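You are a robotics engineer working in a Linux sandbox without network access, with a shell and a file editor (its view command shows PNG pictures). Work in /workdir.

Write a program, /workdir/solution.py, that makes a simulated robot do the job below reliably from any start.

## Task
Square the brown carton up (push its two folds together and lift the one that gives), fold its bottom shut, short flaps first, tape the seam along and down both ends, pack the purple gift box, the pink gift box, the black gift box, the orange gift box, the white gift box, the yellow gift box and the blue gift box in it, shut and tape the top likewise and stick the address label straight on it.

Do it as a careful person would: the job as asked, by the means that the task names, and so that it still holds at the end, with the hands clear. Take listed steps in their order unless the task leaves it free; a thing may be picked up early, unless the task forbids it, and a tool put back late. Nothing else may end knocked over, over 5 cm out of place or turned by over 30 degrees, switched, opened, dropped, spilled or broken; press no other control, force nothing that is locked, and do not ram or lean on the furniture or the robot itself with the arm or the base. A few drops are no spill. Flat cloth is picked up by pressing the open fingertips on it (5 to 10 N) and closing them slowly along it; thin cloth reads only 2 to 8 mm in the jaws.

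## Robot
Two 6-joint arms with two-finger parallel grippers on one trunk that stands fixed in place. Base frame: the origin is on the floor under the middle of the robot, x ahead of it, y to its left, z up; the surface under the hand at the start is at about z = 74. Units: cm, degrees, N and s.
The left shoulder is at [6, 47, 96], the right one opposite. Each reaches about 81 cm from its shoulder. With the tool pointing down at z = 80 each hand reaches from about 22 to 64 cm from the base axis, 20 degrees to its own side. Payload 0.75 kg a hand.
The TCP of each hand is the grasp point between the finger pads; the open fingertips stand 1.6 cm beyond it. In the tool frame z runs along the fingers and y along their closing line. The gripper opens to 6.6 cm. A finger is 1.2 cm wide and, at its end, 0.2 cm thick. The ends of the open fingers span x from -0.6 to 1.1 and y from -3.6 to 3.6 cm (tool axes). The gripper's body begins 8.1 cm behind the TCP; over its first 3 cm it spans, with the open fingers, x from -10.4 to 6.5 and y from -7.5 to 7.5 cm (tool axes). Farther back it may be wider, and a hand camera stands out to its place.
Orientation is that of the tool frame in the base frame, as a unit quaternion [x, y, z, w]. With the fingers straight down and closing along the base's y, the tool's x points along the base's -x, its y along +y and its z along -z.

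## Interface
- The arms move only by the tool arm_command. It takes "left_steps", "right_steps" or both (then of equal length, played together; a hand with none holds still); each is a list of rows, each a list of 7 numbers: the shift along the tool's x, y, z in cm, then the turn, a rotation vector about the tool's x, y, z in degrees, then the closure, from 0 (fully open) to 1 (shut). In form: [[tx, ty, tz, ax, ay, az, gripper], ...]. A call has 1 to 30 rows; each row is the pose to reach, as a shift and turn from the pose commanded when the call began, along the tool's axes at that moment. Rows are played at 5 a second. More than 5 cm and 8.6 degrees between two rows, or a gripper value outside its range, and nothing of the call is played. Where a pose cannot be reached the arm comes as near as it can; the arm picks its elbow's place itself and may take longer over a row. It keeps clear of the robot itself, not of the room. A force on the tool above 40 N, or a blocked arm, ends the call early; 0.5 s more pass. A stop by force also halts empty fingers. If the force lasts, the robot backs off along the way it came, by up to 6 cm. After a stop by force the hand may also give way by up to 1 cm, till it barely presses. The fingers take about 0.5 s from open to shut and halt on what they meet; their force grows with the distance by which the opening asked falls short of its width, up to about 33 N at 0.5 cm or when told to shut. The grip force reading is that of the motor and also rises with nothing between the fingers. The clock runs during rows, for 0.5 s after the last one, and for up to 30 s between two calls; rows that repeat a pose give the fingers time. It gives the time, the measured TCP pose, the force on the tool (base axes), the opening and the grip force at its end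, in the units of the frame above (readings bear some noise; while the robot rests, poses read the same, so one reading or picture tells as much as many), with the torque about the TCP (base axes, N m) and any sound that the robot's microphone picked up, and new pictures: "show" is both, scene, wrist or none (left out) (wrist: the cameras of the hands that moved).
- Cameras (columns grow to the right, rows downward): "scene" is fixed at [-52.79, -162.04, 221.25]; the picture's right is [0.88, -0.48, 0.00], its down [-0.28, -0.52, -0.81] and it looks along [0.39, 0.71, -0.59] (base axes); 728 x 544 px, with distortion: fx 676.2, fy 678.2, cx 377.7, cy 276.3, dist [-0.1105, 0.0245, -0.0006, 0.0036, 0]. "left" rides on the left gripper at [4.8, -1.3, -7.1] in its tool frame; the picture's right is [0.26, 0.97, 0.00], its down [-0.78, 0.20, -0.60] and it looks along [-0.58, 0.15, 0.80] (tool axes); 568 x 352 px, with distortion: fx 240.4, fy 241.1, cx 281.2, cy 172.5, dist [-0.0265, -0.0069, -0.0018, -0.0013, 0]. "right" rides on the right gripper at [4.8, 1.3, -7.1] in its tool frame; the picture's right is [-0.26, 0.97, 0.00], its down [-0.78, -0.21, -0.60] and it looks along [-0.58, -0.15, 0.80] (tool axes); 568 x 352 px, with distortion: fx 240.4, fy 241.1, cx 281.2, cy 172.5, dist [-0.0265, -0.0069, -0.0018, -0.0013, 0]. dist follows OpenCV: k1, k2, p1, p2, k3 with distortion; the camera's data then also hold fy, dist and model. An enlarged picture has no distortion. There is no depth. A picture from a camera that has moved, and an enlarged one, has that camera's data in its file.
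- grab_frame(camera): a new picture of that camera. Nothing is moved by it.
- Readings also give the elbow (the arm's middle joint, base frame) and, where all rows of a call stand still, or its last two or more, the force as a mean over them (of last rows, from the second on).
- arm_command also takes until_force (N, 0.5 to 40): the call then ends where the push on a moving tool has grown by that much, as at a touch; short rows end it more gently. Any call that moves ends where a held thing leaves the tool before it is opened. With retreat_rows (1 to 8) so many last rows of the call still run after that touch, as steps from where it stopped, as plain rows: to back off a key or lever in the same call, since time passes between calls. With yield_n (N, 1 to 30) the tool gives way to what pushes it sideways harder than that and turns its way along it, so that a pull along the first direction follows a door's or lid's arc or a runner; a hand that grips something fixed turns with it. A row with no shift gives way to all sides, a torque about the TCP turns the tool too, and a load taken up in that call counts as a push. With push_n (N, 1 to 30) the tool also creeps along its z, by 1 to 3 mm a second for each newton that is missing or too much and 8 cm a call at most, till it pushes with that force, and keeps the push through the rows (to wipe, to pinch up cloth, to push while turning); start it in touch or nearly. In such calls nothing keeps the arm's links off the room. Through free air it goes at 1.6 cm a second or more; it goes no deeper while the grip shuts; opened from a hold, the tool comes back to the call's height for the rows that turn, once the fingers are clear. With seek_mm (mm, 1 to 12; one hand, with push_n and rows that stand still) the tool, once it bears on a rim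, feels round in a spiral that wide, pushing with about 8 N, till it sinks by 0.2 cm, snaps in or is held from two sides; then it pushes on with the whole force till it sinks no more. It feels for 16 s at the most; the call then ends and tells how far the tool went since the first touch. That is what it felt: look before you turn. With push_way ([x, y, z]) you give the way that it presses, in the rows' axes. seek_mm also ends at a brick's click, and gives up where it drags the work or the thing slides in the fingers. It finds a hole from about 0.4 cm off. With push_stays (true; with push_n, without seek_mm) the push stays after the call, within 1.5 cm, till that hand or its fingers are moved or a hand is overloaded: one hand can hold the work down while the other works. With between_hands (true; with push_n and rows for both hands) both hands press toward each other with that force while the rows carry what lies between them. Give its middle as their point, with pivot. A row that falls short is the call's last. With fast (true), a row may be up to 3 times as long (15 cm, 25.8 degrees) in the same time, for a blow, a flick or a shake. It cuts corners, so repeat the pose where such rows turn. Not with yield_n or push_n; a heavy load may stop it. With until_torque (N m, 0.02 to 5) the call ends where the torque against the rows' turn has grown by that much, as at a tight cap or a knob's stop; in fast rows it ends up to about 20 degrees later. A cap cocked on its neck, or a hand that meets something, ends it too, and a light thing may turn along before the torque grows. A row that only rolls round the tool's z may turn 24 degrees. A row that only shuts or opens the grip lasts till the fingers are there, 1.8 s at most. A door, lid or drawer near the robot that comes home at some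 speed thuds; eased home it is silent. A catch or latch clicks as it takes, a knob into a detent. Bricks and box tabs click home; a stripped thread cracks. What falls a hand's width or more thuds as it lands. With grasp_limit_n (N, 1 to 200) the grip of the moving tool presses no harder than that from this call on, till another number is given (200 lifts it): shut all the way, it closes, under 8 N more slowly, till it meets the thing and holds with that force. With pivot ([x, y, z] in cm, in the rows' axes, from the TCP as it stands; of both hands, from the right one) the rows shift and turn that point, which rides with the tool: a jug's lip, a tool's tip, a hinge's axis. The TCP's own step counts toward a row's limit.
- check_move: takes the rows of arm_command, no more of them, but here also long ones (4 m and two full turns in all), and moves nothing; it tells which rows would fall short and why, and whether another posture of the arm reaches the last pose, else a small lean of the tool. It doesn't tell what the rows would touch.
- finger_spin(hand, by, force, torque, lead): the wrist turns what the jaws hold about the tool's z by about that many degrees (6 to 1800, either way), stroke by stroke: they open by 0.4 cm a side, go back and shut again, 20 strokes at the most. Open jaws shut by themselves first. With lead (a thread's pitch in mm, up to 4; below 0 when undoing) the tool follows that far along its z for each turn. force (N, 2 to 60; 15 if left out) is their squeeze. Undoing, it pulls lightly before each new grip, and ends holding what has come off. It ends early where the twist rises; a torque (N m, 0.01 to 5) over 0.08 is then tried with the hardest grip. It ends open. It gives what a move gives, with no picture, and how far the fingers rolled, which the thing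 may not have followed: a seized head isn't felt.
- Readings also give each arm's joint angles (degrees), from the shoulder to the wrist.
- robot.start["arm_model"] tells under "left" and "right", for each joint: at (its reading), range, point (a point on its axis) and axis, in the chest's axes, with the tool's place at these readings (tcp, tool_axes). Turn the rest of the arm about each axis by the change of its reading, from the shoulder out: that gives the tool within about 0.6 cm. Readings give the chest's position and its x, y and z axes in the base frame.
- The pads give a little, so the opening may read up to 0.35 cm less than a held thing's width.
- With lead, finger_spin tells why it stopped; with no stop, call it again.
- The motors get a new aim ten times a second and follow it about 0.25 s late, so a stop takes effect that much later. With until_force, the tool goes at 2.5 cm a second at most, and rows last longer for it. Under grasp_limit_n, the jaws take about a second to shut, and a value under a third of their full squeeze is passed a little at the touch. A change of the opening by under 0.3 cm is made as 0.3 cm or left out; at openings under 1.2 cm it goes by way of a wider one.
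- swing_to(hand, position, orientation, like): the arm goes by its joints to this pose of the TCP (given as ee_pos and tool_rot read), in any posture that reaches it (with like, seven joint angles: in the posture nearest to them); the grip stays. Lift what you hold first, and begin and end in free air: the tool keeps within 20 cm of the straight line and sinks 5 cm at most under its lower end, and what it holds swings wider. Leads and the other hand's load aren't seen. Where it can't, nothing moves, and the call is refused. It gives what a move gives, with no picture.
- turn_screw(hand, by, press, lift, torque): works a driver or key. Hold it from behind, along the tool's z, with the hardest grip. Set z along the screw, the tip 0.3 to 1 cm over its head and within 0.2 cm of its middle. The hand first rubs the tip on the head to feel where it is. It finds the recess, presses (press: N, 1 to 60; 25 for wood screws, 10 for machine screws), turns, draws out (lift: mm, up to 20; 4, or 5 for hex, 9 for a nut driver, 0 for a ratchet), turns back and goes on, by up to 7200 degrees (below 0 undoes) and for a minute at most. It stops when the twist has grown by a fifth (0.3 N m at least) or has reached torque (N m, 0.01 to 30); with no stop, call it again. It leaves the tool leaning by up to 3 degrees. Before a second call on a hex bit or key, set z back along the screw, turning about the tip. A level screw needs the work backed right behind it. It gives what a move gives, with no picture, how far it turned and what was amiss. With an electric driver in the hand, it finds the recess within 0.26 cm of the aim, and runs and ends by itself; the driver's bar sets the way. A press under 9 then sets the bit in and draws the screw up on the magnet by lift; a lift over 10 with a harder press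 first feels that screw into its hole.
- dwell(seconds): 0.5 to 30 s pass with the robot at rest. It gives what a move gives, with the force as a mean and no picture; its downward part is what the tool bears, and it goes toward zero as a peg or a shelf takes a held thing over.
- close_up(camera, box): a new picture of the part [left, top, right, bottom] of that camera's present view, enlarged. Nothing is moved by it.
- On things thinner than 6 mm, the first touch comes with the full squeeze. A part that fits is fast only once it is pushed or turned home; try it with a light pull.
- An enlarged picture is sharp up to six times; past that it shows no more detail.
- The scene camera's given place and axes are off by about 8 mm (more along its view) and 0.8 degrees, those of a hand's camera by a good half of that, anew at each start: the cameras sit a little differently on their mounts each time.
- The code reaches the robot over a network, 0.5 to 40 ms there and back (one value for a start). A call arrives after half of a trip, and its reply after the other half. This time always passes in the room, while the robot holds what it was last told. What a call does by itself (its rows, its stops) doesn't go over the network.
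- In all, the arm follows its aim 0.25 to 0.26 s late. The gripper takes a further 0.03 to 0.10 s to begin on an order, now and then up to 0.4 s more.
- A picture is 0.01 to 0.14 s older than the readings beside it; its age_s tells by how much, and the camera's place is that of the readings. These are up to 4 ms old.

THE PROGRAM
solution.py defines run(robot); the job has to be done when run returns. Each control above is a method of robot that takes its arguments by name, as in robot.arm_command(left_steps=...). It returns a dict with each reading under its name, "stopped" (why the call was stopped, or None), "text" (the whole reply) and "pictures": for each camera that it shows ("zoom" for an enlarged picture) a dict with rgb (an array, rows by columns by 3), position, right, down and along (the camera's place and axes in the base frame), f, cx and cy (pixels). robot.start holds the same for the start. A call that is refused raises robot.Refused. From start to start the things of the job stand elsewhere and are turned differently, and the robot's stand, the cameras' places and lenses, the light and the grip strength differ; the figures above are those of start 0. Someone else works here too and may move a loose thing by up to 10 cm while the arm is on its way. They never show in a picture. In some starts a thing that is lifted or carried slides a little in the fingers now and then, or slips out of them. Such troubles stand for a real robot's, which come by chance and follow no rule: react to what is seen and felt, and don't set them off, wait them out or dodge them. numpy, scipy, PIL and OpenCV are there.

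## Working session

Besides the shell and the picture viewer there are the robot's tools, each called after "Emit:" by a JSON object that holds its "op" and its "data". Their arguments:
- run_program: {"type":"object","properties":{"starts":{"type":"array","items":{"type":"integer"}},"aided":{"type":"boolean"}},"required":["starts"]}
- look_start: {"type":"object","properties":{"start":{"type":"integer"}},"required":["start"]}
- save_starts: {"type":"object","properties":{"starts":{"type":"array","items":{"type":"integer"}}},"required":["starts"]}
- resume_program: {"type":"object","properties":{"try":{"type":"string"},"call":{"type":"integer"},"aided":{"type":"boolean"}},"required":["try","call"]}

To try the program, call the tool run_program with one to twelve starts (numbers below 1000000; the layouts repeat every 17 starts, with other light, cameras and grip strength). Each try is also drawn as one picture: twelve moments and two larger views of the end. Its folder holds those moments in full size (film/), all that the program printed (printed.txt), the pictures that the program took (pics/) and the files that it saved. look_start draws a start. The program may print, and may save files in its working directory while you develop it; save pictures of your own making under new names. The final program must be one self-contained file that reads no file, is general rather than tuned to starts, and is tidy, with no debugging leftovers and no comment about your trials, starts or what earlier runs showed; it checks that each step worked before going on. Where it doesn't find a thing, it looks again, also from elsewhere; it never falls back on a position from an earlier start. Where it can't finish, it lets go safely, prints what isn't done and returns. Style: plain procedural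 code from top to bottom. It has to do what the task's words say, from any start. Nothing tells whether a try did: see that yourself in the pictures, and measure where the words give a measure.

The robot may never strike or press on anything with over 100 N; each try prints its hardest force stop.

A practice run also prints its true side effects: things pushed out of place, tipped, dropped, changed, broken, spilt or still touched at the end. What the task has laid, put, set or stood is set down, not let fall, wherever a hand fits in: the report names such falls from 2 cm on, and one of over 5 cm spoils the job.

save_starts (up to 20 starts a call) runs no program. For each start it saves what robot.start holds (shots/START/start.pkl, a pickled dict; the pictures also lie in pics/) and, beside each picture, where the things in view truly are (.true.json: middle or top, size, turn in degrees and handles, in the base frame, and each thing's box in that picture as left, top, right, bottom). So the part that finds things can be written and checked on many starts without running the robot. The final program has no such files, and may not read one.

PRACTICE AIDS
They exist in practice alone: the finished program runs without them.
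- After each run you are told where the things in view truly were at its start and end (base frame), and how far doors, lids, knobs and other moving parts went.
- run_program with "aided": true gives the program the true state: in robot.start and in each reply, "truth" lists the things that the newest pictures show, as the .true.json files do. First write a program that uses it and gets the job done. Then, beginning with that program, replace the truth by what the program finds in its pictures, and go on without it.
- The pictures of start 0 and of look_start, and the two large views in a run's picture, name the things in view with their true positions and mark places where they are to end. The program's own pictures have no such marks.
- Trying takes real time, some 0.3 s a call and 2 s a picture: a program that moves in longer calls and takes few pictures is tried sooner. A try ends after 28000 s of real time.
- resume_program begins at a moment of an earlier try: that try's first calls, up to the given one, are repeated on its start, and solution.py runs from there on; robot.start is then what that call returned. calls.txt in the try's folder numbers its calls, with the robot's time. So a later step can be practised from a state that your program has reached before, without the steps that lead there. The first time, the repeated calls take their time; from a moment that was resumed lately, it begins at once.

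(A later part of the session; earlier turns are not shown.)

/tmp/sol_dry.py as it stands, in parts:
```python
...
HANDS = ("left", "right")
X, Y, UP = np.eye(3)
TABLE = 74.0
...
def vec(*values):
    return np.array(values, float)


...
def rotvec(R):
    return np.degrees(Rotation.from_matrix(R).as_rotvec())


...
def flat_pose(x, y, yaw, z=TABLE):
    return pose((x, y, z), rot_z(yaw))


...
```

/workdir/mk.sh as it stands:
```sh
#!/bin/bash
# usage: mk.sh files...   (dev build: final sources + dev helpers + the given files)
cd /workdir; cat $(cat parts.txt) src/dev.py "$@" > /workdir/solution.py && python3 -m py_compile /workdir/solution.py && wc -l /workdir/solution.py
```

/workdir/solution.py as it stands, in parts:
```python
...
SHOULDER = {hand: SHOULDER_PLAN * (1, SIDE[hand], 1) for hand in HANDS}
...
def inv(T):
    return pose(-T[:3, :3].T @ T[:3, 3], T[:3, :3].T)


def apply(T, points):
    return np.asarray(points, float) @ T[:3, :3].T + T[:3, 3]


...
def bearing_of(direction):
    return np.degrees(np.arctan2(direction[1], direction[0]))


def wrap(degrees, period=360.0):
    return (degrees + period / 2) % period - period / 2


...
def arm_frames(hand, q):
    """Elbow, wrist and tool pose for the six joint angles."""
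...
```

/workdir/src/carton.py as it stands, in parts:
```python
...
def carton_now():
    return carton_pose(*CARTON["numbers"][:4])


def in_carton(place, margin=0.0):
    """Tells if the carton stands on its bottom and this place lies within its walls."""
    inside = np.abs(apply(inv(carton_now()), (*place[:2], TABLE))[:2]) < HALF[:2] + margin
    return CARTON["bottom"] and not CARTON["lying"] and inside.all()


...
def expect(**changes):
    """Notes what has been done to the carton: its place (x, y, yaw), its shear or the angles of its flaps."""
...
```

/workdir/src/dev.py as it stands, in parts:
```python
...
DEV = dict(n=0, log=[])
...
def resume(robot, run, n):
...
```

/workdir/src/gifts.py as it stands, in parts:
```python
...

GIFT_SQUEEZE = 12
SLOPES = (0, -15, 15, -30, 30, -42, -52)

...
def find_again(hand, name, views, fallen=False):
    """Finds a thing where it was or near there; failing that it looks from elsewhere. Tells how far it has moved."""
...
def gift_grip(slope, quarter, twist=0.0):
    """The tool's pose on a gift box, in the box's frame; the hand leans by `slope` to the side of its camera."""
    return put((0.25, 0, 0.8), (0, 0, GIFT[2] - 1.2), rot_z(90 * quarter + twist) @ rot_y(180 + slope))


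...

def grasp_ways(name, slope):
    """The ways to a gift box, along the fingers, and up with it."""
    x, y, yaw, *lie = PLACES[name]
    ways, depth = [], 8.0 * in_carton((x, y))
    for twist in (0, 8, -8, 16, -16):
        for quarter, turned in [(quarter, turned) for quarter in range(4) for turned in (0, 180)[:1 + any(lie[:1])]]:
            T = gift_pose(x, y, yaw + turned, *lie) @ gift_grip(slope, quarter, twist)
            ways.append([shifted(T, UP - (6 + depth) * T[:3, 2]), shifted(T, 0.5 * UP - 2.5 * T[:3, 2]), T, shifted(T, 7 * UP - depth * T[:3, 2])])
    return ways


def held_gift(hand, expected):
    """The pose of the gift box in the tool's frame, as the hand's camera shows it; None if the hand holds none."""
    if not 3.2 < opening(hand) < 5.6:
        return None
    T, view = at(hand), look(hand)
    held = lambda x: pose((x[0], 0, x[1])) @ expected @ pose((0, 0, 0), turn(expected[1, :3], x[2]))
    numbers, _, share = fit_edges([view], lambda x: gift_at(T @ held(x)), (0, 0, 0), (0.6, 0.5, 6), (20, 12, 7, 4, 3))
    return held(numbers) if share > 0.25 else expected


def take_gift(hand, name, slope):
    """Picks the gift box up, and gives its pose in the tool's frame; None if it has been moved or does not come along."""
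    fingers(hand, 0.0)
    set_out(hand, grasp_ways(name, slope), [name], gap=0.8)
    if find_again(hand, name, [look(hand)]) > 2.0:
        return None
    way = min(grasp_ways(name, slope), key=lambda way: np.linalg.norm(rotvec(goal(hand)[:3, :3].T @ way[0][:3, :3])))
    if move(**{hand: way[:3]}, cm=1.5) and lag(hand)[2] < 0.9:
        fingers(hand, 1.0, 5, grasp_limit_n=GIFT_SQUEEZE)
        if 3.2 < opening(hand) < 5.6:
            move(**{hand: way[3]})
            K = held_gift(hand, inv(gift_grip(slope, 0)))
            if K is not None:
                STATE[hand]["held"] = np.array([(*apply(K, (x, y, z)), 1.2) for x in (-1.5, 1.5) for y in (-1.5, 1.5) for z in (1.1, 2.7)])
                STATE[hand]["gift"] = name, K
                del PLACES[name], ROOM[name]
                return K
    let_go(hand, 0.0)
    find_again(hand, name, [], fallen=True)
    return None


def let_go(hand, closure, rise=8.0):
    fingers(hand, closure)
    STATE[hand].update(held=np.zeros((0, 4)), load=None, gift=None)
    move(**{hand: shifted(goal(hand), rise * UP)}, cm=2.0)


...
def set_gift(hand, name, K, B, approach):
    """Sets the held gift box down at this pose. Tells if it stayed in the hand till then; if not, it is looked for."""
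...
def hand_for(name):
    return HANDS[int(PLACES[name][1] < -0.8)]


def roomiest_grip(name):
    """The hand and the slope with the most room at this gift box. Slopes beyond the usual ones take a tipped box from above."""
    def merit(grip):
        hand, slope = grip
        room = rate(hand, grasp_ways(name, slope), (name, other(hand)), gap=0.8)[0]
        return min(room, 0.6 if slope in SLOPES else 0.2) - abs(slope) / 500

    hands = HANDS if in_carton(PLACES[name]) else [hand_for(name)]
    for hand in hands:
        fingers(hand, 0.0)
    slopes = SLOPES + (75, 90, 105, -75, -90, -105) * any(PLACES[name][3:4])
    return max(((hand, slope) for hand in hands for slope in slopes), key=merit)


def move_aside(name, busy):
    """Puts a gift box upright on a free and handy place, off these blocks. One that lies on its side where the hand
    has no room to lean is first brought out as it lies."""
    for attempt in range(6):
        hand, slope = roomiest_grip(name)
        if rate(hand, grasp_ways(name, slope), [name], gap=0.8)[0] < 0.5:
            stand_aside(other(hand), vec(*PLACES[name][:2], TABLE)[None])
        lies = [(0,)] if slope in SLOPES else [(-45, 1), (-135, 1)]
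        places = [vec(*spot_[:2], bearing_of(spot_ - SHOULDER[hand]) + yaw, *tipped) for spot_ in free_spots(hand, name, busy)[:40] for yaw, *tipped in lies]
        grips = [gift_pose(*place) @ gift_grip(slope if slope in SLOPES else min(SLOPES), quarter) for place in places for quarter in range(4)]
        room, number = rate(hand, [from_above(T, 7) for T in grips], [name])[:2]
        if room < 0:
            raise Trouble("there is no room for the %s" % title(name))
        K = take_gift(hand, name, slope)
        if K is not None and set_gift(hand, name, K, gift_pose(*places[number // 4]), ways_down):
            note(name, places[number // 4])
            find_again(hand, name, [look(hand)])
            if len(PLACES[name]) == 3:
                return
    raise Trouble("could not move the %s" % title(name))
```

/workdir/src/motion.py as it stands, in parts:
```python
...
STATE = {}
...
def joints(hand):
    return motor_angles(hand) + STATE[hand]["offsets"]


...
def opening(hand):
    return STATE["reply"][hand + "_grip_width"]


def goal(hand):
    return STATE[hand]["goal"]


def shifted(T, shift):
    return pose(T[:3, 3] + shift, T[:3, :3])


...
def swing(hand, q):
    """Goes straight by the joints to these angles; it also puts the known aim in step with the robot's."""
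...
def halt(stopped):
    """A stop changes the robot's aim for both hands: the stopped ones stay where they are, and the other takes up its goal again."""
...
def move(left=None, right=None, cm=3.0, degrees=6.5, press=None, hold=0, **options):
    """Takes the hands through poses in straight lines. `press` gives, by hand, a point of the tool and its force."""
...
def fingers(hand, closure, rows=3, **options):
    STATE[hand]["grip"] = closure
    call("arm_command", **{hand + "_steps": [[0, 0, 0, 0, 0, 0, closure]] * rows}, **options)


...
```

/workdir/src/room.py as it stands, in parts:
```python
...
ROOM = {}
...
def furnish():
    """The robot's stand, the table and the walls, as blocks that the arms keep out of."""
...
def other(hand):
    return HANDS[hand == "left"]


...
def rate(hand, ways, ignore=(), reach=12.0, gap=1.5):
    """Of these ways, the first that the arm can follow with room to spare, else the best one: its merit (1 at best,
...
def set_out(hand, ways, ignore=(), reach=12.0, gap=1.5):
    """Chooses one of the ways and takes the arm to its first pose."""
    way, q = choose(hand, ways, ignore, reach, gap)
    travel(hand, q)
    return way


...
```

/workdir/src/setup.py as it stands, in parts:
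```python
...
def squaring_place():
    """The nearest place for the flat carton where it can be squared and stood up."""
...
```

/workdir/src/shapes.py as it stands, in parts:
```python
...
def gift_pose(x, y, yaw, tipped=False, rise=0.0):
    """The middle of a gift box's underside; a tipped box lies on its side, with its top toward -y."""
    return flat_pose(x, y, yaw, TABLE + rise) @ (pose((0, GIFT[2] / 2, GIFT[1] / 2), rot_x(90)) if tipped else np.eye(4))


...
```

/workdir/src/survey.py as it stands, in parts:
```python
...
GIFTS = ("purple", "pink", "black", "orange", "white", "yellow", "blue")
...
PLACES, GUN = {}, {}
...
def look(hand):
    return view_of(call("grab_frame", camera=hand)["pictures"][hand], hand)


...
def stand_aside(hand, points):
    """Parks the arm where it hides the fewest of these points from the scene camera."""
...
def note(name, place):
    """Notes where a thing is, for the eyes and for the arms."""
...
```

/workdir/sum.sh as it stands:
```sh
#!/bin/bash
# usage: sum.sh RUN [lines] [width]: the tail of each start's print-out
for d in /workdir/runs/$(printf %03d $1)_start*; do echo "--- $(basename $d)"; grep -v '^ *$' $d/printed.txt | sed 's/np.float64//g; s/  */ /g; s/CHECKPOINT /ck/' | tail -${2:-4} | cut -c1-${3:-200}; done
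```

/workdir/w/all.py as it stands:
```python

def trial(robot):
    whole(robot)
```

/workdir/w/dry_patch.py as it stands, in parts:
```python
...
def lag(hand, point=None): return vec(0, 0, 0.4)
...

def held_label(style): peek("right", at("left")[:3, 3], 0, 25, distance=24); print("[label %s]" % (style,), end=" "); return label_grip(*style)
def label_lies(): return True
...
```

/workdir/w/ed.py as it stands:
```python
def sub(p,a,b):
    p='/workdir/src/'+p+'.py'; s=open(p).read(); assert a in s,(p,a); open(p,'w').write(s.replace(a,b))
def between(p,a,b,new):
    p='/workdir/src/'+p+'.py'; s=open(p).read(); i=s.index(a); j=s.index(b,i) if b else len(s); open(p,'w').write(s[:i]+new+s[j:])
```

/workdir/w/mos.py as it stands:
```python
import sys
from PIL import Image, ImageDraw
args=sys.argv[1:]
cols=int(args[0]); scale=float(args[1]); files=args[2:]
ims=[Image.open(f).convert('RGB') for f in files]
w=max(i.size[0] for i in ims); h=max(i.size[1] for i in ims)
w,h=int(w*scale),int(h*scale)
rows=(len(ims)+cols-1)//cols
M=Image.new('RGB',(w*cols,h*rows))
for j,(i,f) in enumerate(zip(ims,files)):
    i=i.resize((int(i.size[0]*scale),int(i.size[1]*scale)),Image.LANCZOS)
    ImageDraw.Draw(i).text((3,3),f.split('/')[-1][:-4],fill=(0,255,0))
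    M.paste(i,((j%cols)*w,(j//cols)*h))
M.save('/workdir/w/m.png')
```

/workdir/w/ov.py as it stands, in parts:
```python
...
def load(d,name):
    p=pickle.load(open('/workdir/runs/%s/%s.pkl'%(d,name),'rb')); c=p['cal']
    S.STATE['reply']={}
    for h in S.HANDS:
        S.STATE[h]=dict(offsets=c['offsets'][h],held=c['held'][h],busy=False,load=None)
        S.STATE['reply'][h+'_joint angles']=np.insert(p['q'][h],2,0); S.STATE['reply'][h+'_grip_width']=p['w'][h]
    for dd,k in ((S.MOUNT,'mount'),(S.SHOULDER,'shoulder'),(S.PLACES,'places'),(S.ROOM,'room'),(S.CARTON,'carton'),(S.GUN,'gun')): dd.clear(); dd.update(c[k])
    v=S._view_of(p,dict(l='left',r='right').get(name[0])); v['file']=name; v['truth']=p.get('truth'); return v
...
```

Emit:
{"op": "resume_program", "data": {"try": "106_start11", "call": 413, "aided": true}}

```text
start 11: the program ran to its end; ended at 1049 s after 221 calls; force stops 0; side effects: order box was dropped, not set down; blue gift box was let fall 15 cm into its place; picture: runs/111_start11/film.png
truly, at the start (base frame, cm): purple gift box middle [38.9, 48.1, 75.9], turned -180.0 degrees; brown carton inside top [30.8, 10.0, 82.8], turned -68.0 degrees; pink gift box middle [26.5, 36.0, 75.9], turned -167.0 degrees; black gift box middle [54.3, 16.5, 75.9], turned 94.0 degrees; orange gift box middle [37.5, 36.9, 75.9], turned -27.0 degrees; white gift box middle [36.2, -45.2, 75.9], turned -84.0 degrees; yellow gift box middle [72.6, -36.1, 75.9], turned 73.0 degrees; blue gift box middle [65.0, -26.1, 75.9], turned -179.0 degrees; address label middle [50.6, 34.7, 81.5], turned -83.0 degrees; brown carton left top flap middle [42.1, 18.2, 74.9], turned to 0.0 degrees (shut 90.0, open 0.0); brown carton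 back bottom flap middle [32.5, -7.6, 75.2], turned to 0.0 degrees (shut 90.0, open 0.0); brown carton left wall middle [33.7, 14.9, 74.9], turned to 2.0 degrees (shut 90.0, open 0.0); label feeder middle [53.2, 35.0, 77.7], turned -83.0 degrees; brown carton right bottom flap middle [34.2, -10.8, 74.5], turned to -0.0 degrees (shut 90.0, open 0.0); brown carton front top flap middle [43.7, 15.1, 74.2], turned to 0.0 degrees (shut 90.0, open 0.0); brown carton back wall middle [41.2, -4.2, 75.2], turned to 178.0 degrees (shut 90.0, open 0.0)
truly, at the end (base frame, cm): brown carton middle [43.8, 4.9, 79.2], turned -49.0 degrees; address label middle [40.3, 1.3, 84.5], turned -140.0 degrees; brown carton left top flap middle [32.4, 5.0, 83.9], turned to 89.9 degrees (shut 90.0, open 0.0); brown carton front top flap middle [40.6, 2.1, 84.3], turned to 90.2 degrees (shut 90.0, open 0.0); red tape gun middle [40.6, -31.4, 76.9], turned 8.0 degrees; label feeder middle [53.2, 35.0, 77.7], turned -83.0 degrees; brown carton back wall middle [31.2, -7.0, 79.2], turned to 92.3 degrees (shut 90.0, open 0.0); brown carton back top flap middle [34.4, -4.1, 84.3], turned to 90.2 degrees (shut 90.0, open 0.0); brown carton right top flap middle [42.6, -7.1, 83.0], turned to 102.4 degrees (shut 90.0, open 0.0); red spring middle [31.7, -57.0, 75.0], turned -90.0 degrees; brown carton right wall middle [45.5, -10.2, 79.2], turned to 87.7 degrees (shut 90.0, open 0.0); tall bronze bearing middle [41.2, -57.0, 75.3], turned -90.0 degrees; red spring middle [31.7, -62.2, 75.0], turned -20.0 degrees; brown carton back bottom flap middle [34.4, -4.1, 74.2], turned to 90.0 degrees (shut 90.0, open 0.0); low brass bearing middle [41.2, -63.0, 74.8], turned -87.0 degrees; dark bearing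 cap middle [52.7, -57.5, 74.9], turned -87.0 degrees
truly, parts that move: brown carton left top flap turns from 90 (shut) to 0 (open) degrees: 0 at the start, 0 to 100.1 on the way, 89.9 at the end; brown carton back bottom flap turns from 90 (shut) to 0 (open) degrees: 0 at the start, 0 to 90.2 on the way, 90 at the end; brown carton left wall turns from 90 (shut) to 0 (open) degrees: 2 at the start, 2 to 87.8 on the way, 87.7 at the end; brown carton right bottom flap turns from 90 (shut) to 0 (open) degrees: -0 at the start, -0 to 90 on the way, 89.7 at the end; brown carton front top flap turns from 90 (shut) to 0 (open) degrees: 0 at the start, -44.3 to 90.3 on the way, 90.2 at the end; brown carton back wall turns from 90 (shut) to 0 (open) degrees: 178 at the start, 92.2 to 178 on the way, 92.3 at the end; brown carton right top flap turns from 90 (shut) to 0 (open) degrees: 0 at the start, 0 to 168.5 on the way, 102.4 at the end; brown carton right wall turns from 90 (shut) to 0 (open) degrees: 87.7 at the start, 87.7 to 87.8 on the way, 87.7 at the end
```

```bash
cd /workdir; grep -v '^ *$' runs/111_start11/printed.txt | sed 's/  */ /g' | cut -c1-330 | head -12; sed -n '412,470p' runs/111_start11/calls.txt | awk '{printf "%s:%s:%s ", $1, $2, substr($4,1,5)}'; ls runs/111_start11/*.png | head -40 | xargs -n1 basename | tr '\n' ' '
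```

```text
[35.33 -3.57 35.99 0. 4.5 ]
 in C: pur [-5.7 3.9 -2.6] y3 t0; pin [-5.6 -3.3 -2.6] y3 t0; bla [ 0.9 3.2 -2.7] y2 t5; ora [ 1.7 -3.2 -2.7] y0 t6; whi [-6.6 3.9 1.2] y3 t0; yel [-6.5 -3. 1.2] y-10 t0; blu [-0.6 -1.4 0.9] y-4 t6 None
glance [ 36.4 -2.4 -50.1 -2.3 -46.4 -42.5 -0.2 -1.2] 0.78
packed blue [ 0. -0.6 -0.2 -1.1] 0.83
 in C: pur [-5.1 4.1 -2.6] y3 t0; pin [-5.2 -3.1 -2.6] y3 t0; bla [ 1.4 3.2 -2.7] y3 t5; ora [ 2.1 -3.1 -2.7] y0 t6; whi [-6.1 4.1 1.2] y3 t0; yel [-6. -2.8 1.2] y-10 t0; blu [-0.1 -0.1 0.9] y-2 t5 None
inspect [ 36.4 -2.4 -50.1 -2.3 -46.4 -43.5 -0.3 -1.1] [np.float64(0.75)]
CHECKPOINT 467
glance [ 36.2 -2.1 -49.8 -2.4 -45.9 -42.8 100. 103.7] 0.75
gun [143.9 0.6 1.1 -0. -0.2] 0.2 0.67
gun [143.7 0.9 1.4 -0.1 0.3] 0.2 0.74
gun [143.6 1. 1.4 -0.3 1.3] 0.2 0.69
glance [ 36.2 -2. -49.7 -2.4 90.6 89.9 97.9 103.8] 0.71
412:701.2:arm_c 413:704.2:arm_c 414:705.7:swing 415:705.7:grab_ 416:707.3:swing 417:707.3:grab_ 418:708.6:swing 419:708.6:grab_ 420:710.2:swing 421:710.2:grab_ 422:710.3:close 423:716.2:arm_c 424:717.4:arm_c 425:719.7:arm_c 426:722.2:swing 427:722.2:grab_ 428:725.4:arm_c 429:727.9:arm_c 430:729.6:arm_c 431:729.6:grab_ 432:731.7:swing 433:733.7:swing 434:735.5:swing 435:735.5:grab_ 436:737.1:arm_c 437:738.3:arm_c 438:739.6:arm_c 439:740.5:arm_c 440:741.4:arm_c 441:741.4:grab_ 442:742.9:arm_c 443:743.6:swing 444:745.5:arm_c 445:746.4:swing 446:746.4:grab_ 447:748.4:arm_c 448:751.3:arm_c 449:752.4:arm_c 450:752.4:grab_ 451:756.5:swing 452:757.6:swing 453:758.6:swing 454:758.7:grab_ 455:762.0:arm_c 456:763.1:arm_c 457:764.4:arm_c 458:765.3:arm_c 459:766.8:arm_c 460:768.5:swing 461:768.6:grab_ 462:768.7:close 463:771.6:swing 464:771.6:grab_ 465:773.7:swing 466:773.7:grab_ 467:773.9:close 468:779.6:arm_c 469:784.2:arm_c 470:785.5:swing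 film.png l464.png l506.png l511.png l514.png l516.png l522.png l533.png l541.png l545.png l557.png l562.png l566.png l619.png l624.png r415.png r417.png r419.png r421.png r427.png r431.png r435.png r441.png r446.png r450.png r454.png r461.png r466.png r482.png r499.png r554.png r559.png r578.png r621.png z422.png z462.png z467.png z483.png z500.png z507.png 
```

```bash
cd /workdir; ls runs/106_start11 | grep -v "^[lrzSs][0-9]\|^ck"; sed -n '360,390p' runs/103_start11/calls.txt | awk '{printf "%s:%s:%s ", $1, $2, substr($4,1,5)}'; echo; python3 - <<'EOF'
import pickle,glob,os,numpy as np
for d,a,b in (('103_start11',362,392),('106_start11',392,410)):
    for f in sorted(glob.glob('/workdir/runs/%s/[lrz][0-9]*.pkl'%d),key=lambda f:int(os.path.basename(f)[1:-4])):
        n=int(os.path.basename(f)[1:-4])
        if a<=n<=b:
            p=pickle.load(open(f,'rb')); th=p['truth']; th=th['things'] if isinstance(th,dict) else th
            print(d,os.path.basename(f),p['w']['right'],[(x['name'][:4],x['centre'],x.get('tilt')) for x in th if x['name'].startswith(('yellow gift','blue gift'))])
EOF
python3 w/mos.py 4 0.55 $(ls runs/103_start11/r3[678]*.png | head -8)
```

```text
calls.txt
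film
film.png
log.pkl
pics
printed.txt
solution.py
360:596.1:arm_c 361:597.9:arm_c 362:597.9:grab_ 363:599.5:arm_c 364:600.3:swing 365:602.7:arm_c 366:606.8:swing 367:608.4:swing 368:608.4:grab_ 369:610.3:arm_c 370:612.6:arm_c 371:614.7:arm_c 372:615.4:swing 373:616.1:swing 374:617.6:arm_c 375:618.9:arm_c 376:620.0:arm_c 377:621.3:swing 378:621.3:grab_ 379:623.2:arm_c 380:625.7:arm_c 381:627.0:arm_c 382:627.0:grab_ 383:629.6:swing 384:630.3:swing 385:631.0:swing 386:634.4:swing 387:635.6:swing 388:635.6:grab_ 389:641.1:swing 390:642.8:swing 
103_start11 r362.pkl 5.91 [('yell', [72.6, -36.1, 75.9], 0), ('blue', [65.0, -26.1, 75.9], 0)]
103_start11 r368.pkl 6.59 [('yell', [72.6, -36.1, 75.9], 0), ('blue', [65.0, -26.1, 75.9], 0)]
103_start11 r378.pkl 6.59 [('yell', [73.0, -36.0, 75.9], 0), ('blue', [65.0, -26.1, 75.9], 0)]
103_start11 r382.pkl 5.05 [('yell', [72.9, -35.9, 82.9], 1), ('blue', [65.0, -26.1, 75.9], 0)]
103_start11 r388.pkl 0.0 [('yell', [69.3, -18.6, 76.5], 88), ('blue', [65.0, -26.1, 75.9], 0)]
103_start11 r391.pkl 0.0 [('yell', [69.3, -18.6, 76.5], 88), ('blue', [65.0, -26.1, 75.9], 0)]
103_start11 z392.pkl 0.0 [('yell', [69.3, -18.6, 76.5], 88), ('blue', [65.0, -26.1, 75.9], 0)]
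106_start11 r396.pkl 6.58 [('yell', [30.6, 0.6, 80.4], 0), ('blue', [65.0, -26.1, 75.9], 0)]
106_start11 r400.pkl 5.4 [('yell', [30.6, 0.6, 80.4], 0), ('blue', [64.7, -26.3, 83.1], 0)]
106_start11 r408.pkl 5.92 [('yell', [30.6, 0.6, 80.4], 0), ('blue', [58.7, -20.1, 76.5], 88)]
106_start11 z409.pkl 5.92 [('yell', [30.6, 0.6, 80.4], 0), ('blue', [58.7, -20.1, 76.5], 88)]
```

View /workdir/w/m.png

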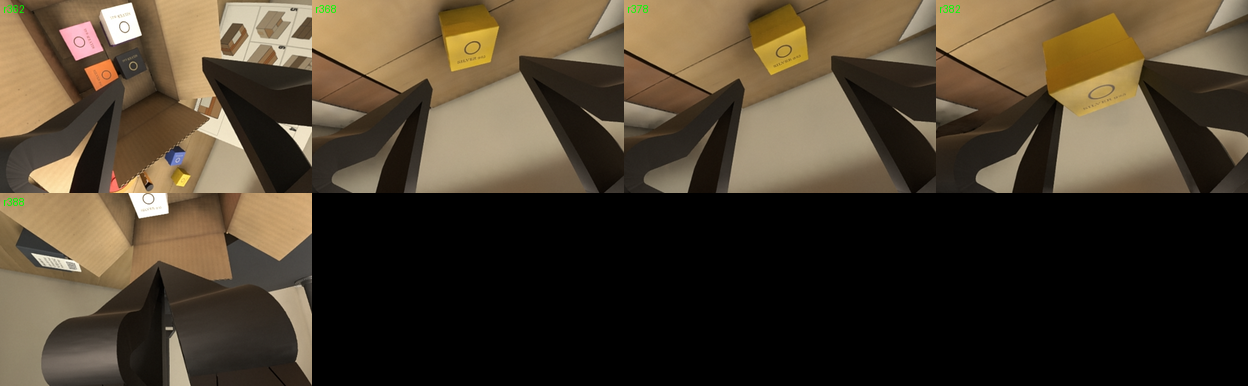

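```bash
cd /workdir; cat > /tmp/gr.py <<'EOF'
import sys, glob, os, pickle, numpy as np; sys.path[:0] = ['/workdir', '/workdir/w']
import solution as S
from solution import *
rows = []
for d in sorted(sum((glob.glob('/workdir/runs/%s_start*' % r) for r in sys.argv[1:]), [])):
    seen = set()
    for f in sorted(glob.glob(d + '/[lr][0-9]*.pkl'), key=lambda f: int(os.path.basename(f)[1:-4])):
        p = pickle.load(open(f, 'rb')); h = dict(l='left', r='right')[os.path.basename(f)[0]]; c = p['cal']
        if not 3.5 < p['w'][h] < 5.7: continue
        SHOULDER.update(c['shoulder']); T = arm_frames(h, p['q'][h] + c['offsets'][h])[2]
        th = p['truth']; th = th['things'] if isinstance(th, dict) else th
        g = [x for x in th if 'gift box' in x['name'] and np.linalg.norm(x['centre'] - T[:3, 3]) < 5]
        if not g: continue
        g = g[0]; first = g['name'][:3] in c['places'] or any(g['name'].startswith(n) for n in c['places'])
        if not first: continue
        rel = apply(inv(T), g['centre']); slope = np.degrees(np.arccos(-T[2, 2])) * np.sign(-T[2, 0] + 1e-9)
        rows.append((round(slope), p['w'][h], round(wrap(g['yaw'] - bearing_of(T[:3, 1]), 90)), rel.round(1).tolist(), g.get('tilt'), d[-11:], os.path.basename(f)[:4]))
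rows.sort()
print(len(rows), "grips; slopes", {s: sum(abs(r[0] - s) < 6 for r in rows) for s in (0, -15, 15, -30, 30, -42, -52)})
for r in rows:
    if abs(r[0]) > 35 or abs(r[1] - 4.9) > 0.12: print(r)
print("usual", np.mean([r[3] for r in rows if abs(r[0]) < 20], 0).round(1), np.std([r[3] for r in rows if abs(r[0]) < 20], 0).round(1))
EOF
python3 /tmp/gr.py 103 106 109
```

```text
164 grips; slopes {0: 81, -15: 45, 15: 27, -30: 0, 30: 7, -42: 0, -52: 0}
(-15, 5.17, -9, [-0.2, -0.0, 1.2], 0, '/106_start4', 'r396')
(-15, 5.25, 12, [-0.3, 0.7, 1.2], 0, '109_start10', 'r406')
(-15, 5.33, -13, [-0.3, -0.9, 1.3], 0, '/106_start6', 'r448')
(0, 5.1, -7, [1.0, 0.2, 1.3], 0, '/109_start5', 'l263')
(0, 5.1, 8, [0.0, -0.0, 1.4], 0, '/106_start4', 'l071')
(0, 5.31, 14, [0.1, -0.3, 1.5], 0, '/103_start9', 'l085')
(0, 5.32, -13, [-0.5, -0.3, 1.4], 0, '109_start16', 'l058')
(0, 5.34, -13, [0.3, 1.2, 1.2], 0, '/103_start2', 'l072')
(0, 5.36, 14, [0.1, -0.3, 1.4], 0, '/106_start0', 'l294')
(0, 5.38, 15, [0.1, -0.3, 1.0], 1, '106_start11', 'l055')
(10, 5.03, 1, [0.1, -0.6, 1.4], 0, '103_start11', 'l055')
(15, 5.05, 8, [0.7, -0.2, 1.4], 0, '109_start15', 'l345')
(15, 5.07, 8, [0.7, 0.0, 1.2], 0, '/106_start4', 'r416')
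(15, 5.4, -15, [0.3, -0.5, 1.3], 0, '/109_start5', 'r390')
(15, 5.4, -15, [0.4, 0.7, 1.2], 0, '106_start11', 'r400')
(30, 5.09, 9, [0.7, 0.6, 1.0], 0, '109_start16', 'r380')
(30, 5.13, -9, [0.7, -0.8, 1.4], 0, '109_start10', 'r449')
(30, 5.13, 10, [0.2, -0.3, 1.4], 1, '/109_start8', 'r389')
(30, 5.24, -11, [0.3, 0.5, 1.8], 0, '/106_start3', 'r384')
(30, 5.24, -10, [0.5, 0.8, 1.5], 0, '106_start11', 'r379')
(31, 5.05, 0, [0.5, 0.6, 1.6], 1, '103_start11', 'r382')
(42, 5.1, -9, [-0.4, -0.2, 2.0], 0, '109_start10', 'l084')
(52, 5.11, -8, [0.9, -0.5, 0.8], 0, '/109_start5', 'l055')
(52, 5.16, -9, [0.6, -0.5, 1.1], 1, '/106_start5', 'l055')
(52, 5.4, -14, [0.5, 0.0, 1.2], 1, '109_start15', 'r429')
usual [0.3 0.  1.4] [0.5 0.5 0.1]
```

```bash
cd /workdir; cat > /tmp/gr2.py <<'EOF'
import sys, glob, os, pickle, numpy as np, cv2
for d in sorted(sum((glob.glob('/workdir/runs/%s_start*' % r) for r in sys.argv[1:]), [])):
    last = {}; out = []
    for f in sorted(glob.glob(d + '/[lr][0-9]*.pkl'), key=lambda f: int(os.path.basename(f)[1:-4])):
        p = pickle.load(open(f, 'rb')); h = dict(l='left', r='right')[os.path.basename(f)[0]]; n = int(os.path.basename(f)[1:-4])
        if not 4.5 < p['w'][h] < 5.7: last.pop(h, None); continue
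        g = cv2.cvtColor(p['rgb'], cv2.COLOR_RGB2GRAY).astype(np.float32); g = np.log(g + 10); g = cv2.GaussianBlur(g, (0, 0), 1) - cv2.GaussianBlur(g, (0, 0), 4)
        if h in last and n - last[h][1] < 8:
            a = last[h][0][110:200, 250:330]; r = cv2.matchTemplate(g[70:240, 210:370], a, cv2.TM_CCOEFF_NORMED); _, m, _, loc = cv2.minMaxLoc(r)
            out.append("%s%d:%d%s" % (h[0], n, np.hypot(loc[0] - 40, loc[1] - 40), "" if m > 0.6 else "?") + ("w%+.2f" % (p['w'][h] - last[h][2]) if abs(p['w'][h] - last[h][2]) > 0.05 else ""))
        last[h] = (g, n, p['w'][h])
    print(d[-11:], " ".join(out))
EOF
python3 /tmp/gr2.py 103 106 109
```

```text
/103_start0 l59:0
/103_start1 l57:0 l271:0 l291:0 l311:0 l344:0 r362:0 r382:0 r402:0
103_start11 l59:0 l275:0 l294:0 l317:0 l337:3 r356:0
/103_start2 r58:0 l75:0 l94:0 l299:0 l319:0 l338:0 l357:0 r376:0 r395:0 r415:0
/103_start3 l58:0 l77:0 l286:0 l305:0 l324:0 l343:0 r361:0 r380:0
/103_start9 l57:0 l87:0 l297:0 l316:0 l335:0 l354:0 r373:0 r392:0 r411:0
/106_start0 l59:0 l298:0 l319:0 l340:0 l361:0 r381:0 r403:0 r424:0
106_start11 l58:0 l275:0 l297:0 l319:0 l341:0 r361:0 r382:0
/106_start2 r58:0 l76:0 l277:0 l299:0 l320:0 l340:0 r360:0 r381:0 r403:0
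/106_start3 l59:0 l256:0 l278:0 l300:0 l320:0 r340:0 r361:0 r388:0
/106_start4 l57:0 l73:0 l284:0 l317:0 l338:0 l359:0 r379:0 r399:0 r420:0
/106_start5 l59:1
/106_start6 l60:0 l367:0 l388:0 l409:0 l431:0 r452:0 r472:0 r493:9
/106_start7 l58:0 l261:0 l283:0 l304:0 l325:0 r345:0 r366:0 r387:0
109_start10 l69:0 l87:32? l104:0 l326:0 l348:0 l369:0 l389:0 r410:0 r431:0 r453:0
109_start12 l57:0
109_start13 r58:23? l85:0 l304:0 l324:0 l345:0 l366:0 r387:0 r408:0 r429:0
109_start14 l57:0 l267:0 l288:0 l309:0 l330:0 r350:0 r371:0 r392:0
109_start15 l57:0 l73:0 l305:0 l327:0 l348:0 l368:0 r388:0 r410:0 r433:14w-0.16 r454:0
109_start16 l60:0 l295:5 l316:1 l337:0 l363:0 r384:0? r405:0 r427:0
/109_start5 l59:22 l266:0 l288:0 l309:0 l331:4 r352:0 r373:0 r393:0
/109_start8 l57:0 l268:0 l289:0 l310:0 l330:0 r350:0 r371:0 r393:0
```

```bash
cd /workdir; cat > w/e65.py <<'EOF'

def trial(robot):
    global grasp_ways, GIFT_SQUEEZE
    resume(robot, 106, 250); furnish(); expect(); DEV["save"] = False
    ways0 = grasp_ways
    stand_aside("left", carton_now()[None, :3, 3])
    for name, twist, force, slope in (("white", 0, 12, 0), ("blue", 0, 12, -30), ("white", 0, 20, 0), ("white", 3, 20, 0), ("white", 3, 12, 0), ("blue", 3, 12, -30), ("white", 0, 33, 0)):
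        GIFT_SQUEEZE = force
        grasp_ways = lambda name, slope: ways0(name, slope)[4 * twist:4 * twist + 4]
        if len(PLACES[name]) > 3: continue
        place = PLACES[name]; K = take_gift("right", name, slope)
        if K is None: print(name, twist, force, "not taken"); continue
        out = ["%.2f/%.0fN" % (opening("right"), STATE["reply"]["right_grasp_force"])]
        q0 = joints("right"); q1 = q0 + (-12, -22, 8, 0, 0, 25)
        for k in range(8):
            ok = swing("right", q1 if k % 2 == 0 else q0); out.append("%.2f" % opening("right"))
            if not ok: out.append("LEFT"); halt(["right"]); break
        print(name, "twist", twist, "force", force, " ".join(out))
        if set_gift("right", name, K, flat_pose(*place), ways_down): note(name, place); find_again("right", name, [look("right")])
EOF
./mk.sh w/e65.py
```

```text
2489 /workdir/solution.py
```

Emit:
{"op": "resume_program", "data": {"try": "106_start11", "call": 250, "aided": true}}

```text
start 11: the program ran to its end; ended at 603 s after 154 calls; force stops 0; side effects: blue gift box was let fall 4 cm into its place; picture: runs/112_start11/film.png
truly, at the start (base frame, cm): purple gift box middle [38.9, 48.1, 75.9], turned -180.0 degrees; brown carton inside top [30.8, 10.0, 82.8], turned -68.0 degrees; pink gift box middle [26.5, 36.0, 75.9], turned -167.0 degrees; black gift box middle [54.3, 16.5, 75.9], turned 94.0 degrees; orange gift box middle [37.5, 36.9, 75.9], turned -27.0 degrees; white gift box middle [36.2, -45.2, 75.9], turned -84.0 degrees; yellow gift box middle [72.6, -36.1, 75.9], turned 73.0 degrees; blue gift box middle [65.0, -26.1, 75.9], turned -179.0 degrees; address label middle [50.6, 34.7, 81.5], turned -83.0 degrees; brown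 carton left top flap middle [42.1, 18.2, 74.9], turned to 0.0 degrees (shut 90.0, open 0.0); brown carton back bottom flap middle [32.5, -7.6, 75.2], turned to 0.0 degrees (shut 90.0, open 0.0); brown carton left wall middle [33.7, 14.9, 74.9], turned to 2.0 degrees (shut 90.0, open 0.0); label feeder middle [53.2, 35.0, 77.7], turned -83.0 degrees; brown carton right bottom flap middle [34.2, -10.8, 74.5], turned to -0.0 degrees (shut 90.0, open 0.0); brown carton front top flap middle [43.7, 15.1, 74.2], turned to 0.0 degrees (shut 90.0, open 0.0); brown carton back wall middle [41.2, -4.2, 75.2], turned to 178.0 degrees (shut 90.0, open 0.0)
truly, at the end (base frame, cm): brown carton middle [43.1, 3.2, 79.2], turned -50.0 degrees; purple gift box middle [38.9, 48.1, 75.9], turned -180.0 degrees; pink gift box middle [26.5, 36.0, 75.9], turned -167.0 degrees; black gift box middle [51.1, 50.4, 75.9], turned -71.0 degrees; orange gift box middle [37.5, 36.9, 75.9], turned -27.0 degrees; white gift box middle [35.8, -45.1, 75.9], turned -111.0 degrees; yellow gift box middle [72.6, -36.1, 75.9], turned 73.0 degrees; blue gift box middle [66.3, -26.2, 75.9], turned -147.0 degrees; address label middle [50.6, 34.7, 81.5], turned -83.0 degrees; tall bronze bearing middle [41.2, -57.0, 75.3], turned -90.0 degrees; red spring middle [31.7, -57.0, 75.0], turned -90.0 degrees; red tape gun middle [40.1, -31.3, 76.9], turned 9.0 degrees; low brass bearing middle [41.2, -63.0, 74.8], turned -87.0 degrees; dark bearing cap middle [52.7, -57.5, 74.9], turned -87.0 degrees; tall bronze bearing middle [52.7, -63.5, 75.3], turned -93.0 degrees; brown carton left top flap middle [28.8, 6.5, 88.2], turned to 0.1 degrees (shut 90.0, open 0.0)
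truly, parts that move: brown carton left top flap turns from 90 (shut) to 0 (open) degrees: 0 at the start, 0 to 0.1 on the way, 0.1 at the end; brown carton back bottom flap turns from 90 (shut) to 0 (open) degrees: 0 at the start, -5.7 to 90.6 on the way, 90.3 at the end; brown carton left wall turns from 90 (shut) to 0 (open) degrees: 2 at the start, 2 to 135 on the way, 87.7 at the end; brown carton right bottom flap turns from 90 (shut) to 0 (open) degrees: -0 at the start, -0 to 163.5 on the way, 97.2 at the end; brown carton front top flap turns from 90 (shut) to 0 (open) degrees: 0 at the start, -4.4 to 0.7 on the way, -0.1 at the end; brown carton back wall turns from 90 (shut) to 0 (open) degrees: 178 at the start, 45 to 178 on the way, 92.3 at the end; brown carton right wall turns from 90 (shut) to 0 (open) degrees: 2 at the start, 2 to 135 on the way, 87.7 at the end; brown carton front bottom flap turns from 90 (shut) to 0 (open) degrees: 0 at the start, 0 to 90.6 on the way, 90.5 at the end
```

```bash
cd /workdir; ./sum.sh 112 20 200
```

```text
--- 112_start11
white twist 0 force 12 4.90/10N 4.90 4.90 4.90 4.90 4.90 4.90 4.90 4.90
blue twist 0 force 12 4.90/10N 4.90 4.90 4.90 4.90 4.90 4.90 4.90 4.90
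white twist 0 force 20 4.84/18N 4.84 4.84 4.84 4.84 4.84 4.84 4.84 4.84
white twist 3 force 20 5.36/19N 5.36 5.36 5.36 5.36 5.36 5.36 5.36 5.36
white twist 3 force 12 5.38/10N 5.38 5.38 5.38 5.38 5.38 5.38 5.38 5.38
stopped: stopped in row 4 (right hand): the held thing left the tool; the commanded pose is now the measured one
blue 3 12 not taken
white twist 0 force 33 4.79/33N 4.79 4.79 4.79 4.79 4.79 4.79 4.79 4.79
```

```bash
cd /workdir; cp src/gifts.py /tmp/gifts_bak.py; cat > /tmp/s6.py <<'EOF'
ways0 = grasp_ways
place = squaring_place(); out = []
note("carton", place)
for name in GIFTS:
    hand = hand_for(name); fingers(hand, 0)
    m = lambda tw: max((min(float(rate(hand, ways0(name, s)[4 * tw[0]:4 * tw[1]], (name, other(hand)), gap=0.8)[0]), 0.6) - abs(s) / 500, s) for s in (0, -15, 15, -30, 30, -42, 42, -52, 52, -62))
    a = m((0, 1))
    if a[0] < 0.4 or abs(a[1]) > 30:
        b, c = m((1, 3)), m((3, 5)); out.append("%s%s: %.1f@%d, 8: %.1f@%d, 16: %.1f@%d" % (name, PLACES[name][:2].round(), *a, *b, *c))
print("; ".join(out), end=" ")
EOF
./mk.sh; (OMP_NUM_THREADS=1 python3 -u w/dry.py 'exec(open("/tmp/s6.py").read())' 0 1 2 3 4 5 6 7 8 > /tmp/a.txt 2>&1 & OMP_NUM_THREADS=1 python3 -u w/dry.py 'exec(open("/tmp/s6.py").read())' 9 10 11 12 13 14 15 16 > /tmp/b.txt 2>&1; wait); cat /tmp/a.txt /tmp/b.txt | sed 's/\[slide[^>]*>[^]]*\]\]//; s/ok [0-9]* calls.*//' | cut -c1-330
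```

```text
2470 /workdir/solution.py
start 0   
start 1   
start 2  
start 3  
start 4  
start 5 black[59. -0.]: 0.3@-52, 8: 0.5@-52, 16: 0.5@-52 
start 6   
start 7  
start 8   
start 9   
start 10  orange[60.  7.]: 0.4@-52, 8: 0.4@-52, 16: 0.5@-52 
start 11  yellow[ 72. -37.]: 0.5@-42, 8: 0.5@30, 16: 0.5@30 
start 12  
start 13  
start 14   
start 15  blue[ 76. -33.]: -1.1@-42, 8: -0.5@-52, 16: 0.2@-52 
start 16  
```

```bash
cd /workdir; cat > /tmp/p7.py <<'EOF'
import sys; sys.path.insert(0,'/workdir/w')
from ed import *
sub('gifts', 'GIFT_SQUEEZE = 12\nSLOPES = (0, -15, 15, -30, 30, -42, -52)', 'GIFT_SQUEEZE = 16\nSLOPES = (0, -15, 15, -30, 30, -42, 42, -52)')
between('gifts', 'def grasp_ways(', 'def held_gift(', '''def grasp_ways(name, slope, twist=0):
    """The ways to a gift box, along the fingers, and up. A grip that is askew by `twist` turns the box on by as much before it rises."""
    x, y, yaw, *lie = PLACES[name]
    ways, depth = [], 8.0 * in_carton((x, y))
    for quarter, turned in [(quarter, turned) for quarter in range(4) for turned in (0, 180)[:1 + any(lie[:1])]]:
        T, last = (gift_pose(x, y, yaw + turned + more, *lie) @ gift_grip(slope, quarter, twist) for more in (0, twist))
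        ways.append([shifted(T, UP - (6 + depth) * T[:3, 2]), shifted(T, 0.5 * UP - 2.5 * T[:3, 2]), T, last, shifted(last, 7 * UP - depth * T[:3, 2])])
    return ways


''')
between('gifts', 'def take_gift(', 'def let_go(', '''def close_on(hand, name, slope, twist=0):
    """Shuts the hand on a gift box, and gives its way; None if the box has been moved or is in the fingers' way."""
    fingers(hand, 0.0)
    set_out(hand, grasp_ways(name, slope, twist), [name], gap=0.8)
    if find_again(hand, name, [look(hand)]) > 2.0:
        return None
    way = min(grasp_ways(name, slope, twist), key=lambda way: np.linalg.norm(rotvec(goal(hand)[:3, :3].T @ way[0][:3, :3])))
    if move(**{hand: way[:3]}, cm=1.5) and lag(hand)[2] < 0.9:
        fingers(hand, 1.0, 5, grasp_limit_n=GIFT_SQUEEZE)
        return way
    move(**{hand: way[0]})
    return None


def take_gift(hand, name, slope):
    """Picks the gift box up, and gives its pose in the tool's frame; None if it does not sit squarely in the fingers."""
    way = close_on(hand, name, slope)
    if way is None:
        return None
    if 3.2 < opening(hand) < 5.15:
        move(**{hand: way[4]})
        K = held_gift(hand, inv(gift_grip(slope, 0)))
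        if K is not None:
            STATE[hand]["held"] = np.array([(*apply(K, (x, y, z)), 1.2) for x in (-1.5, 1.5) for y in (-1.5, 1.5) for z in (1.1, 2.7)])
            STATE[hand]["gift"] = name, K
            del PLACES[name], ROOM[name]
            return K
    let_go(hand, 0.0)
    find_again(hand, name, [], fallen=True)
    return None


def turn_gift(hand, name, slope, twist):
    """Turns a gift box where it stands with a grip that is askew, which is too weak to carry it by."""
    way = close_on(hand, name, slope, twist)
    if way is not None:
        move(**{hand: shifted(way[3], 0.2 * UP)}, degrees=3)
        let_go(hand, 0.0)
        PLACES[name] = PLACES[name] + twist * (np.arange(len(PLACES[name])) == 2)
        find_again(hand, name, [look(hand)])


''')
between('gifts', 'def roomiest_grip(name):', '        lies = [(0,)] if slope in SLOPES', '''def roomiest_grip(name):
    """The hand, the slope and the twist with the most room at this gift box. Slopes beyond the usual ones take a tipped box from above."""
    def merit(grip):
        hand, slope, twist = grip
        room = rate(hand, grasp_ways(name, slope, twist), (name, other(hand)), gap=0.8)[0]
        return min(room, 0.6 if slope in SLOPES else 0.2) - abs(slope) / 500

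    hands, tipped = HANDS if in_carton(PLACES[name]) else [hand_for(name)], any(PLACES[name][3:4])
    for hand in hands:
        fingers(hand, 0.0)
    square_ = max(((hand, slope, 0) for hand in hands for slope in SLOPES + (75, 90, 105, -75, -90, -105) * tipped), key=merit)
    if tipped or merit(square_) > -0.1:
        return square_
    return max([square_] + [(hand, slope, twist) for hand in hands for slope in SLOPES for twist in (12, -12, 20, -20)], key=merit)


def move_aside(name, busy):
    """Puts a gift box upright on a free and handy place, off these blocks. One that lies on its side where the hand
    has no room to lean is first brought out as it lies."""
    for attempt in range(7):
        hand, slope, twist = roomiest_grip(name)
        if rate(hand, grasp_ways(name, slope, twist), [name], gap=0.8)[0] < 0.5:
            stand_aside(other(hand), vec(*PLACES[name][:2], TABLE)[None])
        if twist:
            turn_gift(hand, name, slope, twist)
            continue
''')
EOF
python3 /tmp/p7.py; ./mk.sh; sed -i 's/^def held_label(style)/_turn = turn_gift\ndef turn_gift(hand, name, slope, twist): print("[turn %s %d %d]" % (name, slope, twist), end=" "); _turn(hand, name, slope, twist); note(name, PLACES[name])\ndef held_label(style)/' w/dry_patch.py
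(OMP_NUM_THREADS=1 python3 -u w/dry.py 'DEV["tell"]=0.0; everything()' 0 1 2 3 4 5 6 7 8 > /tmp/a.txt 2>&1 & OMP_NUM_THREADS=1 python3 -u w/dry.py 'DEV["tell"]=0.0; everything()' 15 9 10 11 12 13 14 16 > /tmp/b.txt 2>&1; wait); cat /tmp/a.txt /tmp/b.txt | sed 's/\[slide[^>]*>[^]]*\]\]//; s/\[label[^]]*\]//' | cut -c1-250
```

```text
2494 /workdir/solution.py
Still running in the background as job /tmp/bash_jobs.1000/e64f2044650a (pid 20990).
```

```bash
cat /tmp/bash_jobs.1000/e64f2044650a/stdout
```

```text
2494 /workdir/solution.py
start 0  (pink->[46. 48.])  ok 393 calls 92s
start 1  (black->[28. 24.])  ok 387 calls 96s
start 2 (yellow->[ 44. -50.]) (black->[52. 50.]) (purple->[40. 48.])  ok 413 calls 84s
start 3 (black->[52. 46.])  ok 382 calls 72s
start 4 (orange->[36. 32.]) (black->[42. 42.])  ok 395 calls 69s
start 5 (black->[52. 42.])  ok 382 calls 110s
start 6  (black->[52. 42.])  ok 390 calls 115s
start 7 (black->[50. 42.])  ok 381 calls 100s
start 8  (black->[52. 40.])  ok 389 calls 104s
start 15  (orange->[36. 52.]) (black->[52. 52.]) [turn blue -42 20] (blue->[ 52. -52.])  ok 422 calls 87s
start 9  (purple->[46. 42.]) (black->[34. 50.])  ok 403 calls 80s
start 10  (purple->[44. 40.]) (orange->[50. 52.]) (black->[32. 48.])  ok 415 calls 118s
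start 11  (black->[52. 50.])  ok 390 calls 91s
start 12 (purple->[36. 52.])  ok 381 calls 81s
start 13 (yellow->[ 48. -42.]) (black->[36. 52.])  ok 394 calls 97s
start 14  (pink->[30. 28.])  ok 390 calls 75s
start 16 (pink->[54. 44.])  ok 383 calls 101s
```

```bash
cd /workdir; python3 - <<'EOF'
import sys; sys.path.insert(0,'/workdir/w')
from ed import *
sub('gifts', '''    move(**{hand: way[0]})
    return None
''', '''    move(**{hand: way[0]})
    find_again(hand, name, [], fallen=True)
    return None
''')
EOF
./mk.sh w/all.py; cat > odd.sh <<'EOF'
#!/bin/bash
# usage: odd.sh RUN : one line a start, with whatever was out of the ordinary
for d in /workdir/runs/$(printf %03d $1)_start*; do f=$d/printed.txt
echo "$(basename $d): $(grep -c 'ALL DONE' $f) done; t=$(grep '^==' $f | tail -1 | sed 's/.*t=//; s/ .*//'); gun $(grep -c '^gun' $f) tape $(grep -c '^tape' $f) insp $(grep -c '^inspect' $f) gl $(grep -c '^glance' $f) pk $(grep -c '^packed' $f) | $(grep '^lies' $f | sed 's/  */ /g' | tr '\n' ' ') $(grep -E '^(stopped|LOST|While|TROUBLE|Traceback)' $f | grep -v 'changed by as much' | sed 's/stopped: stopped//; s/(the readings.*//; s/; the commanded.*//' | cut -c1-170 | tr '\n' ';')"
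done
EOF
chmod +x odd.sh
```

```text
2498 /workdir/solution.py
```

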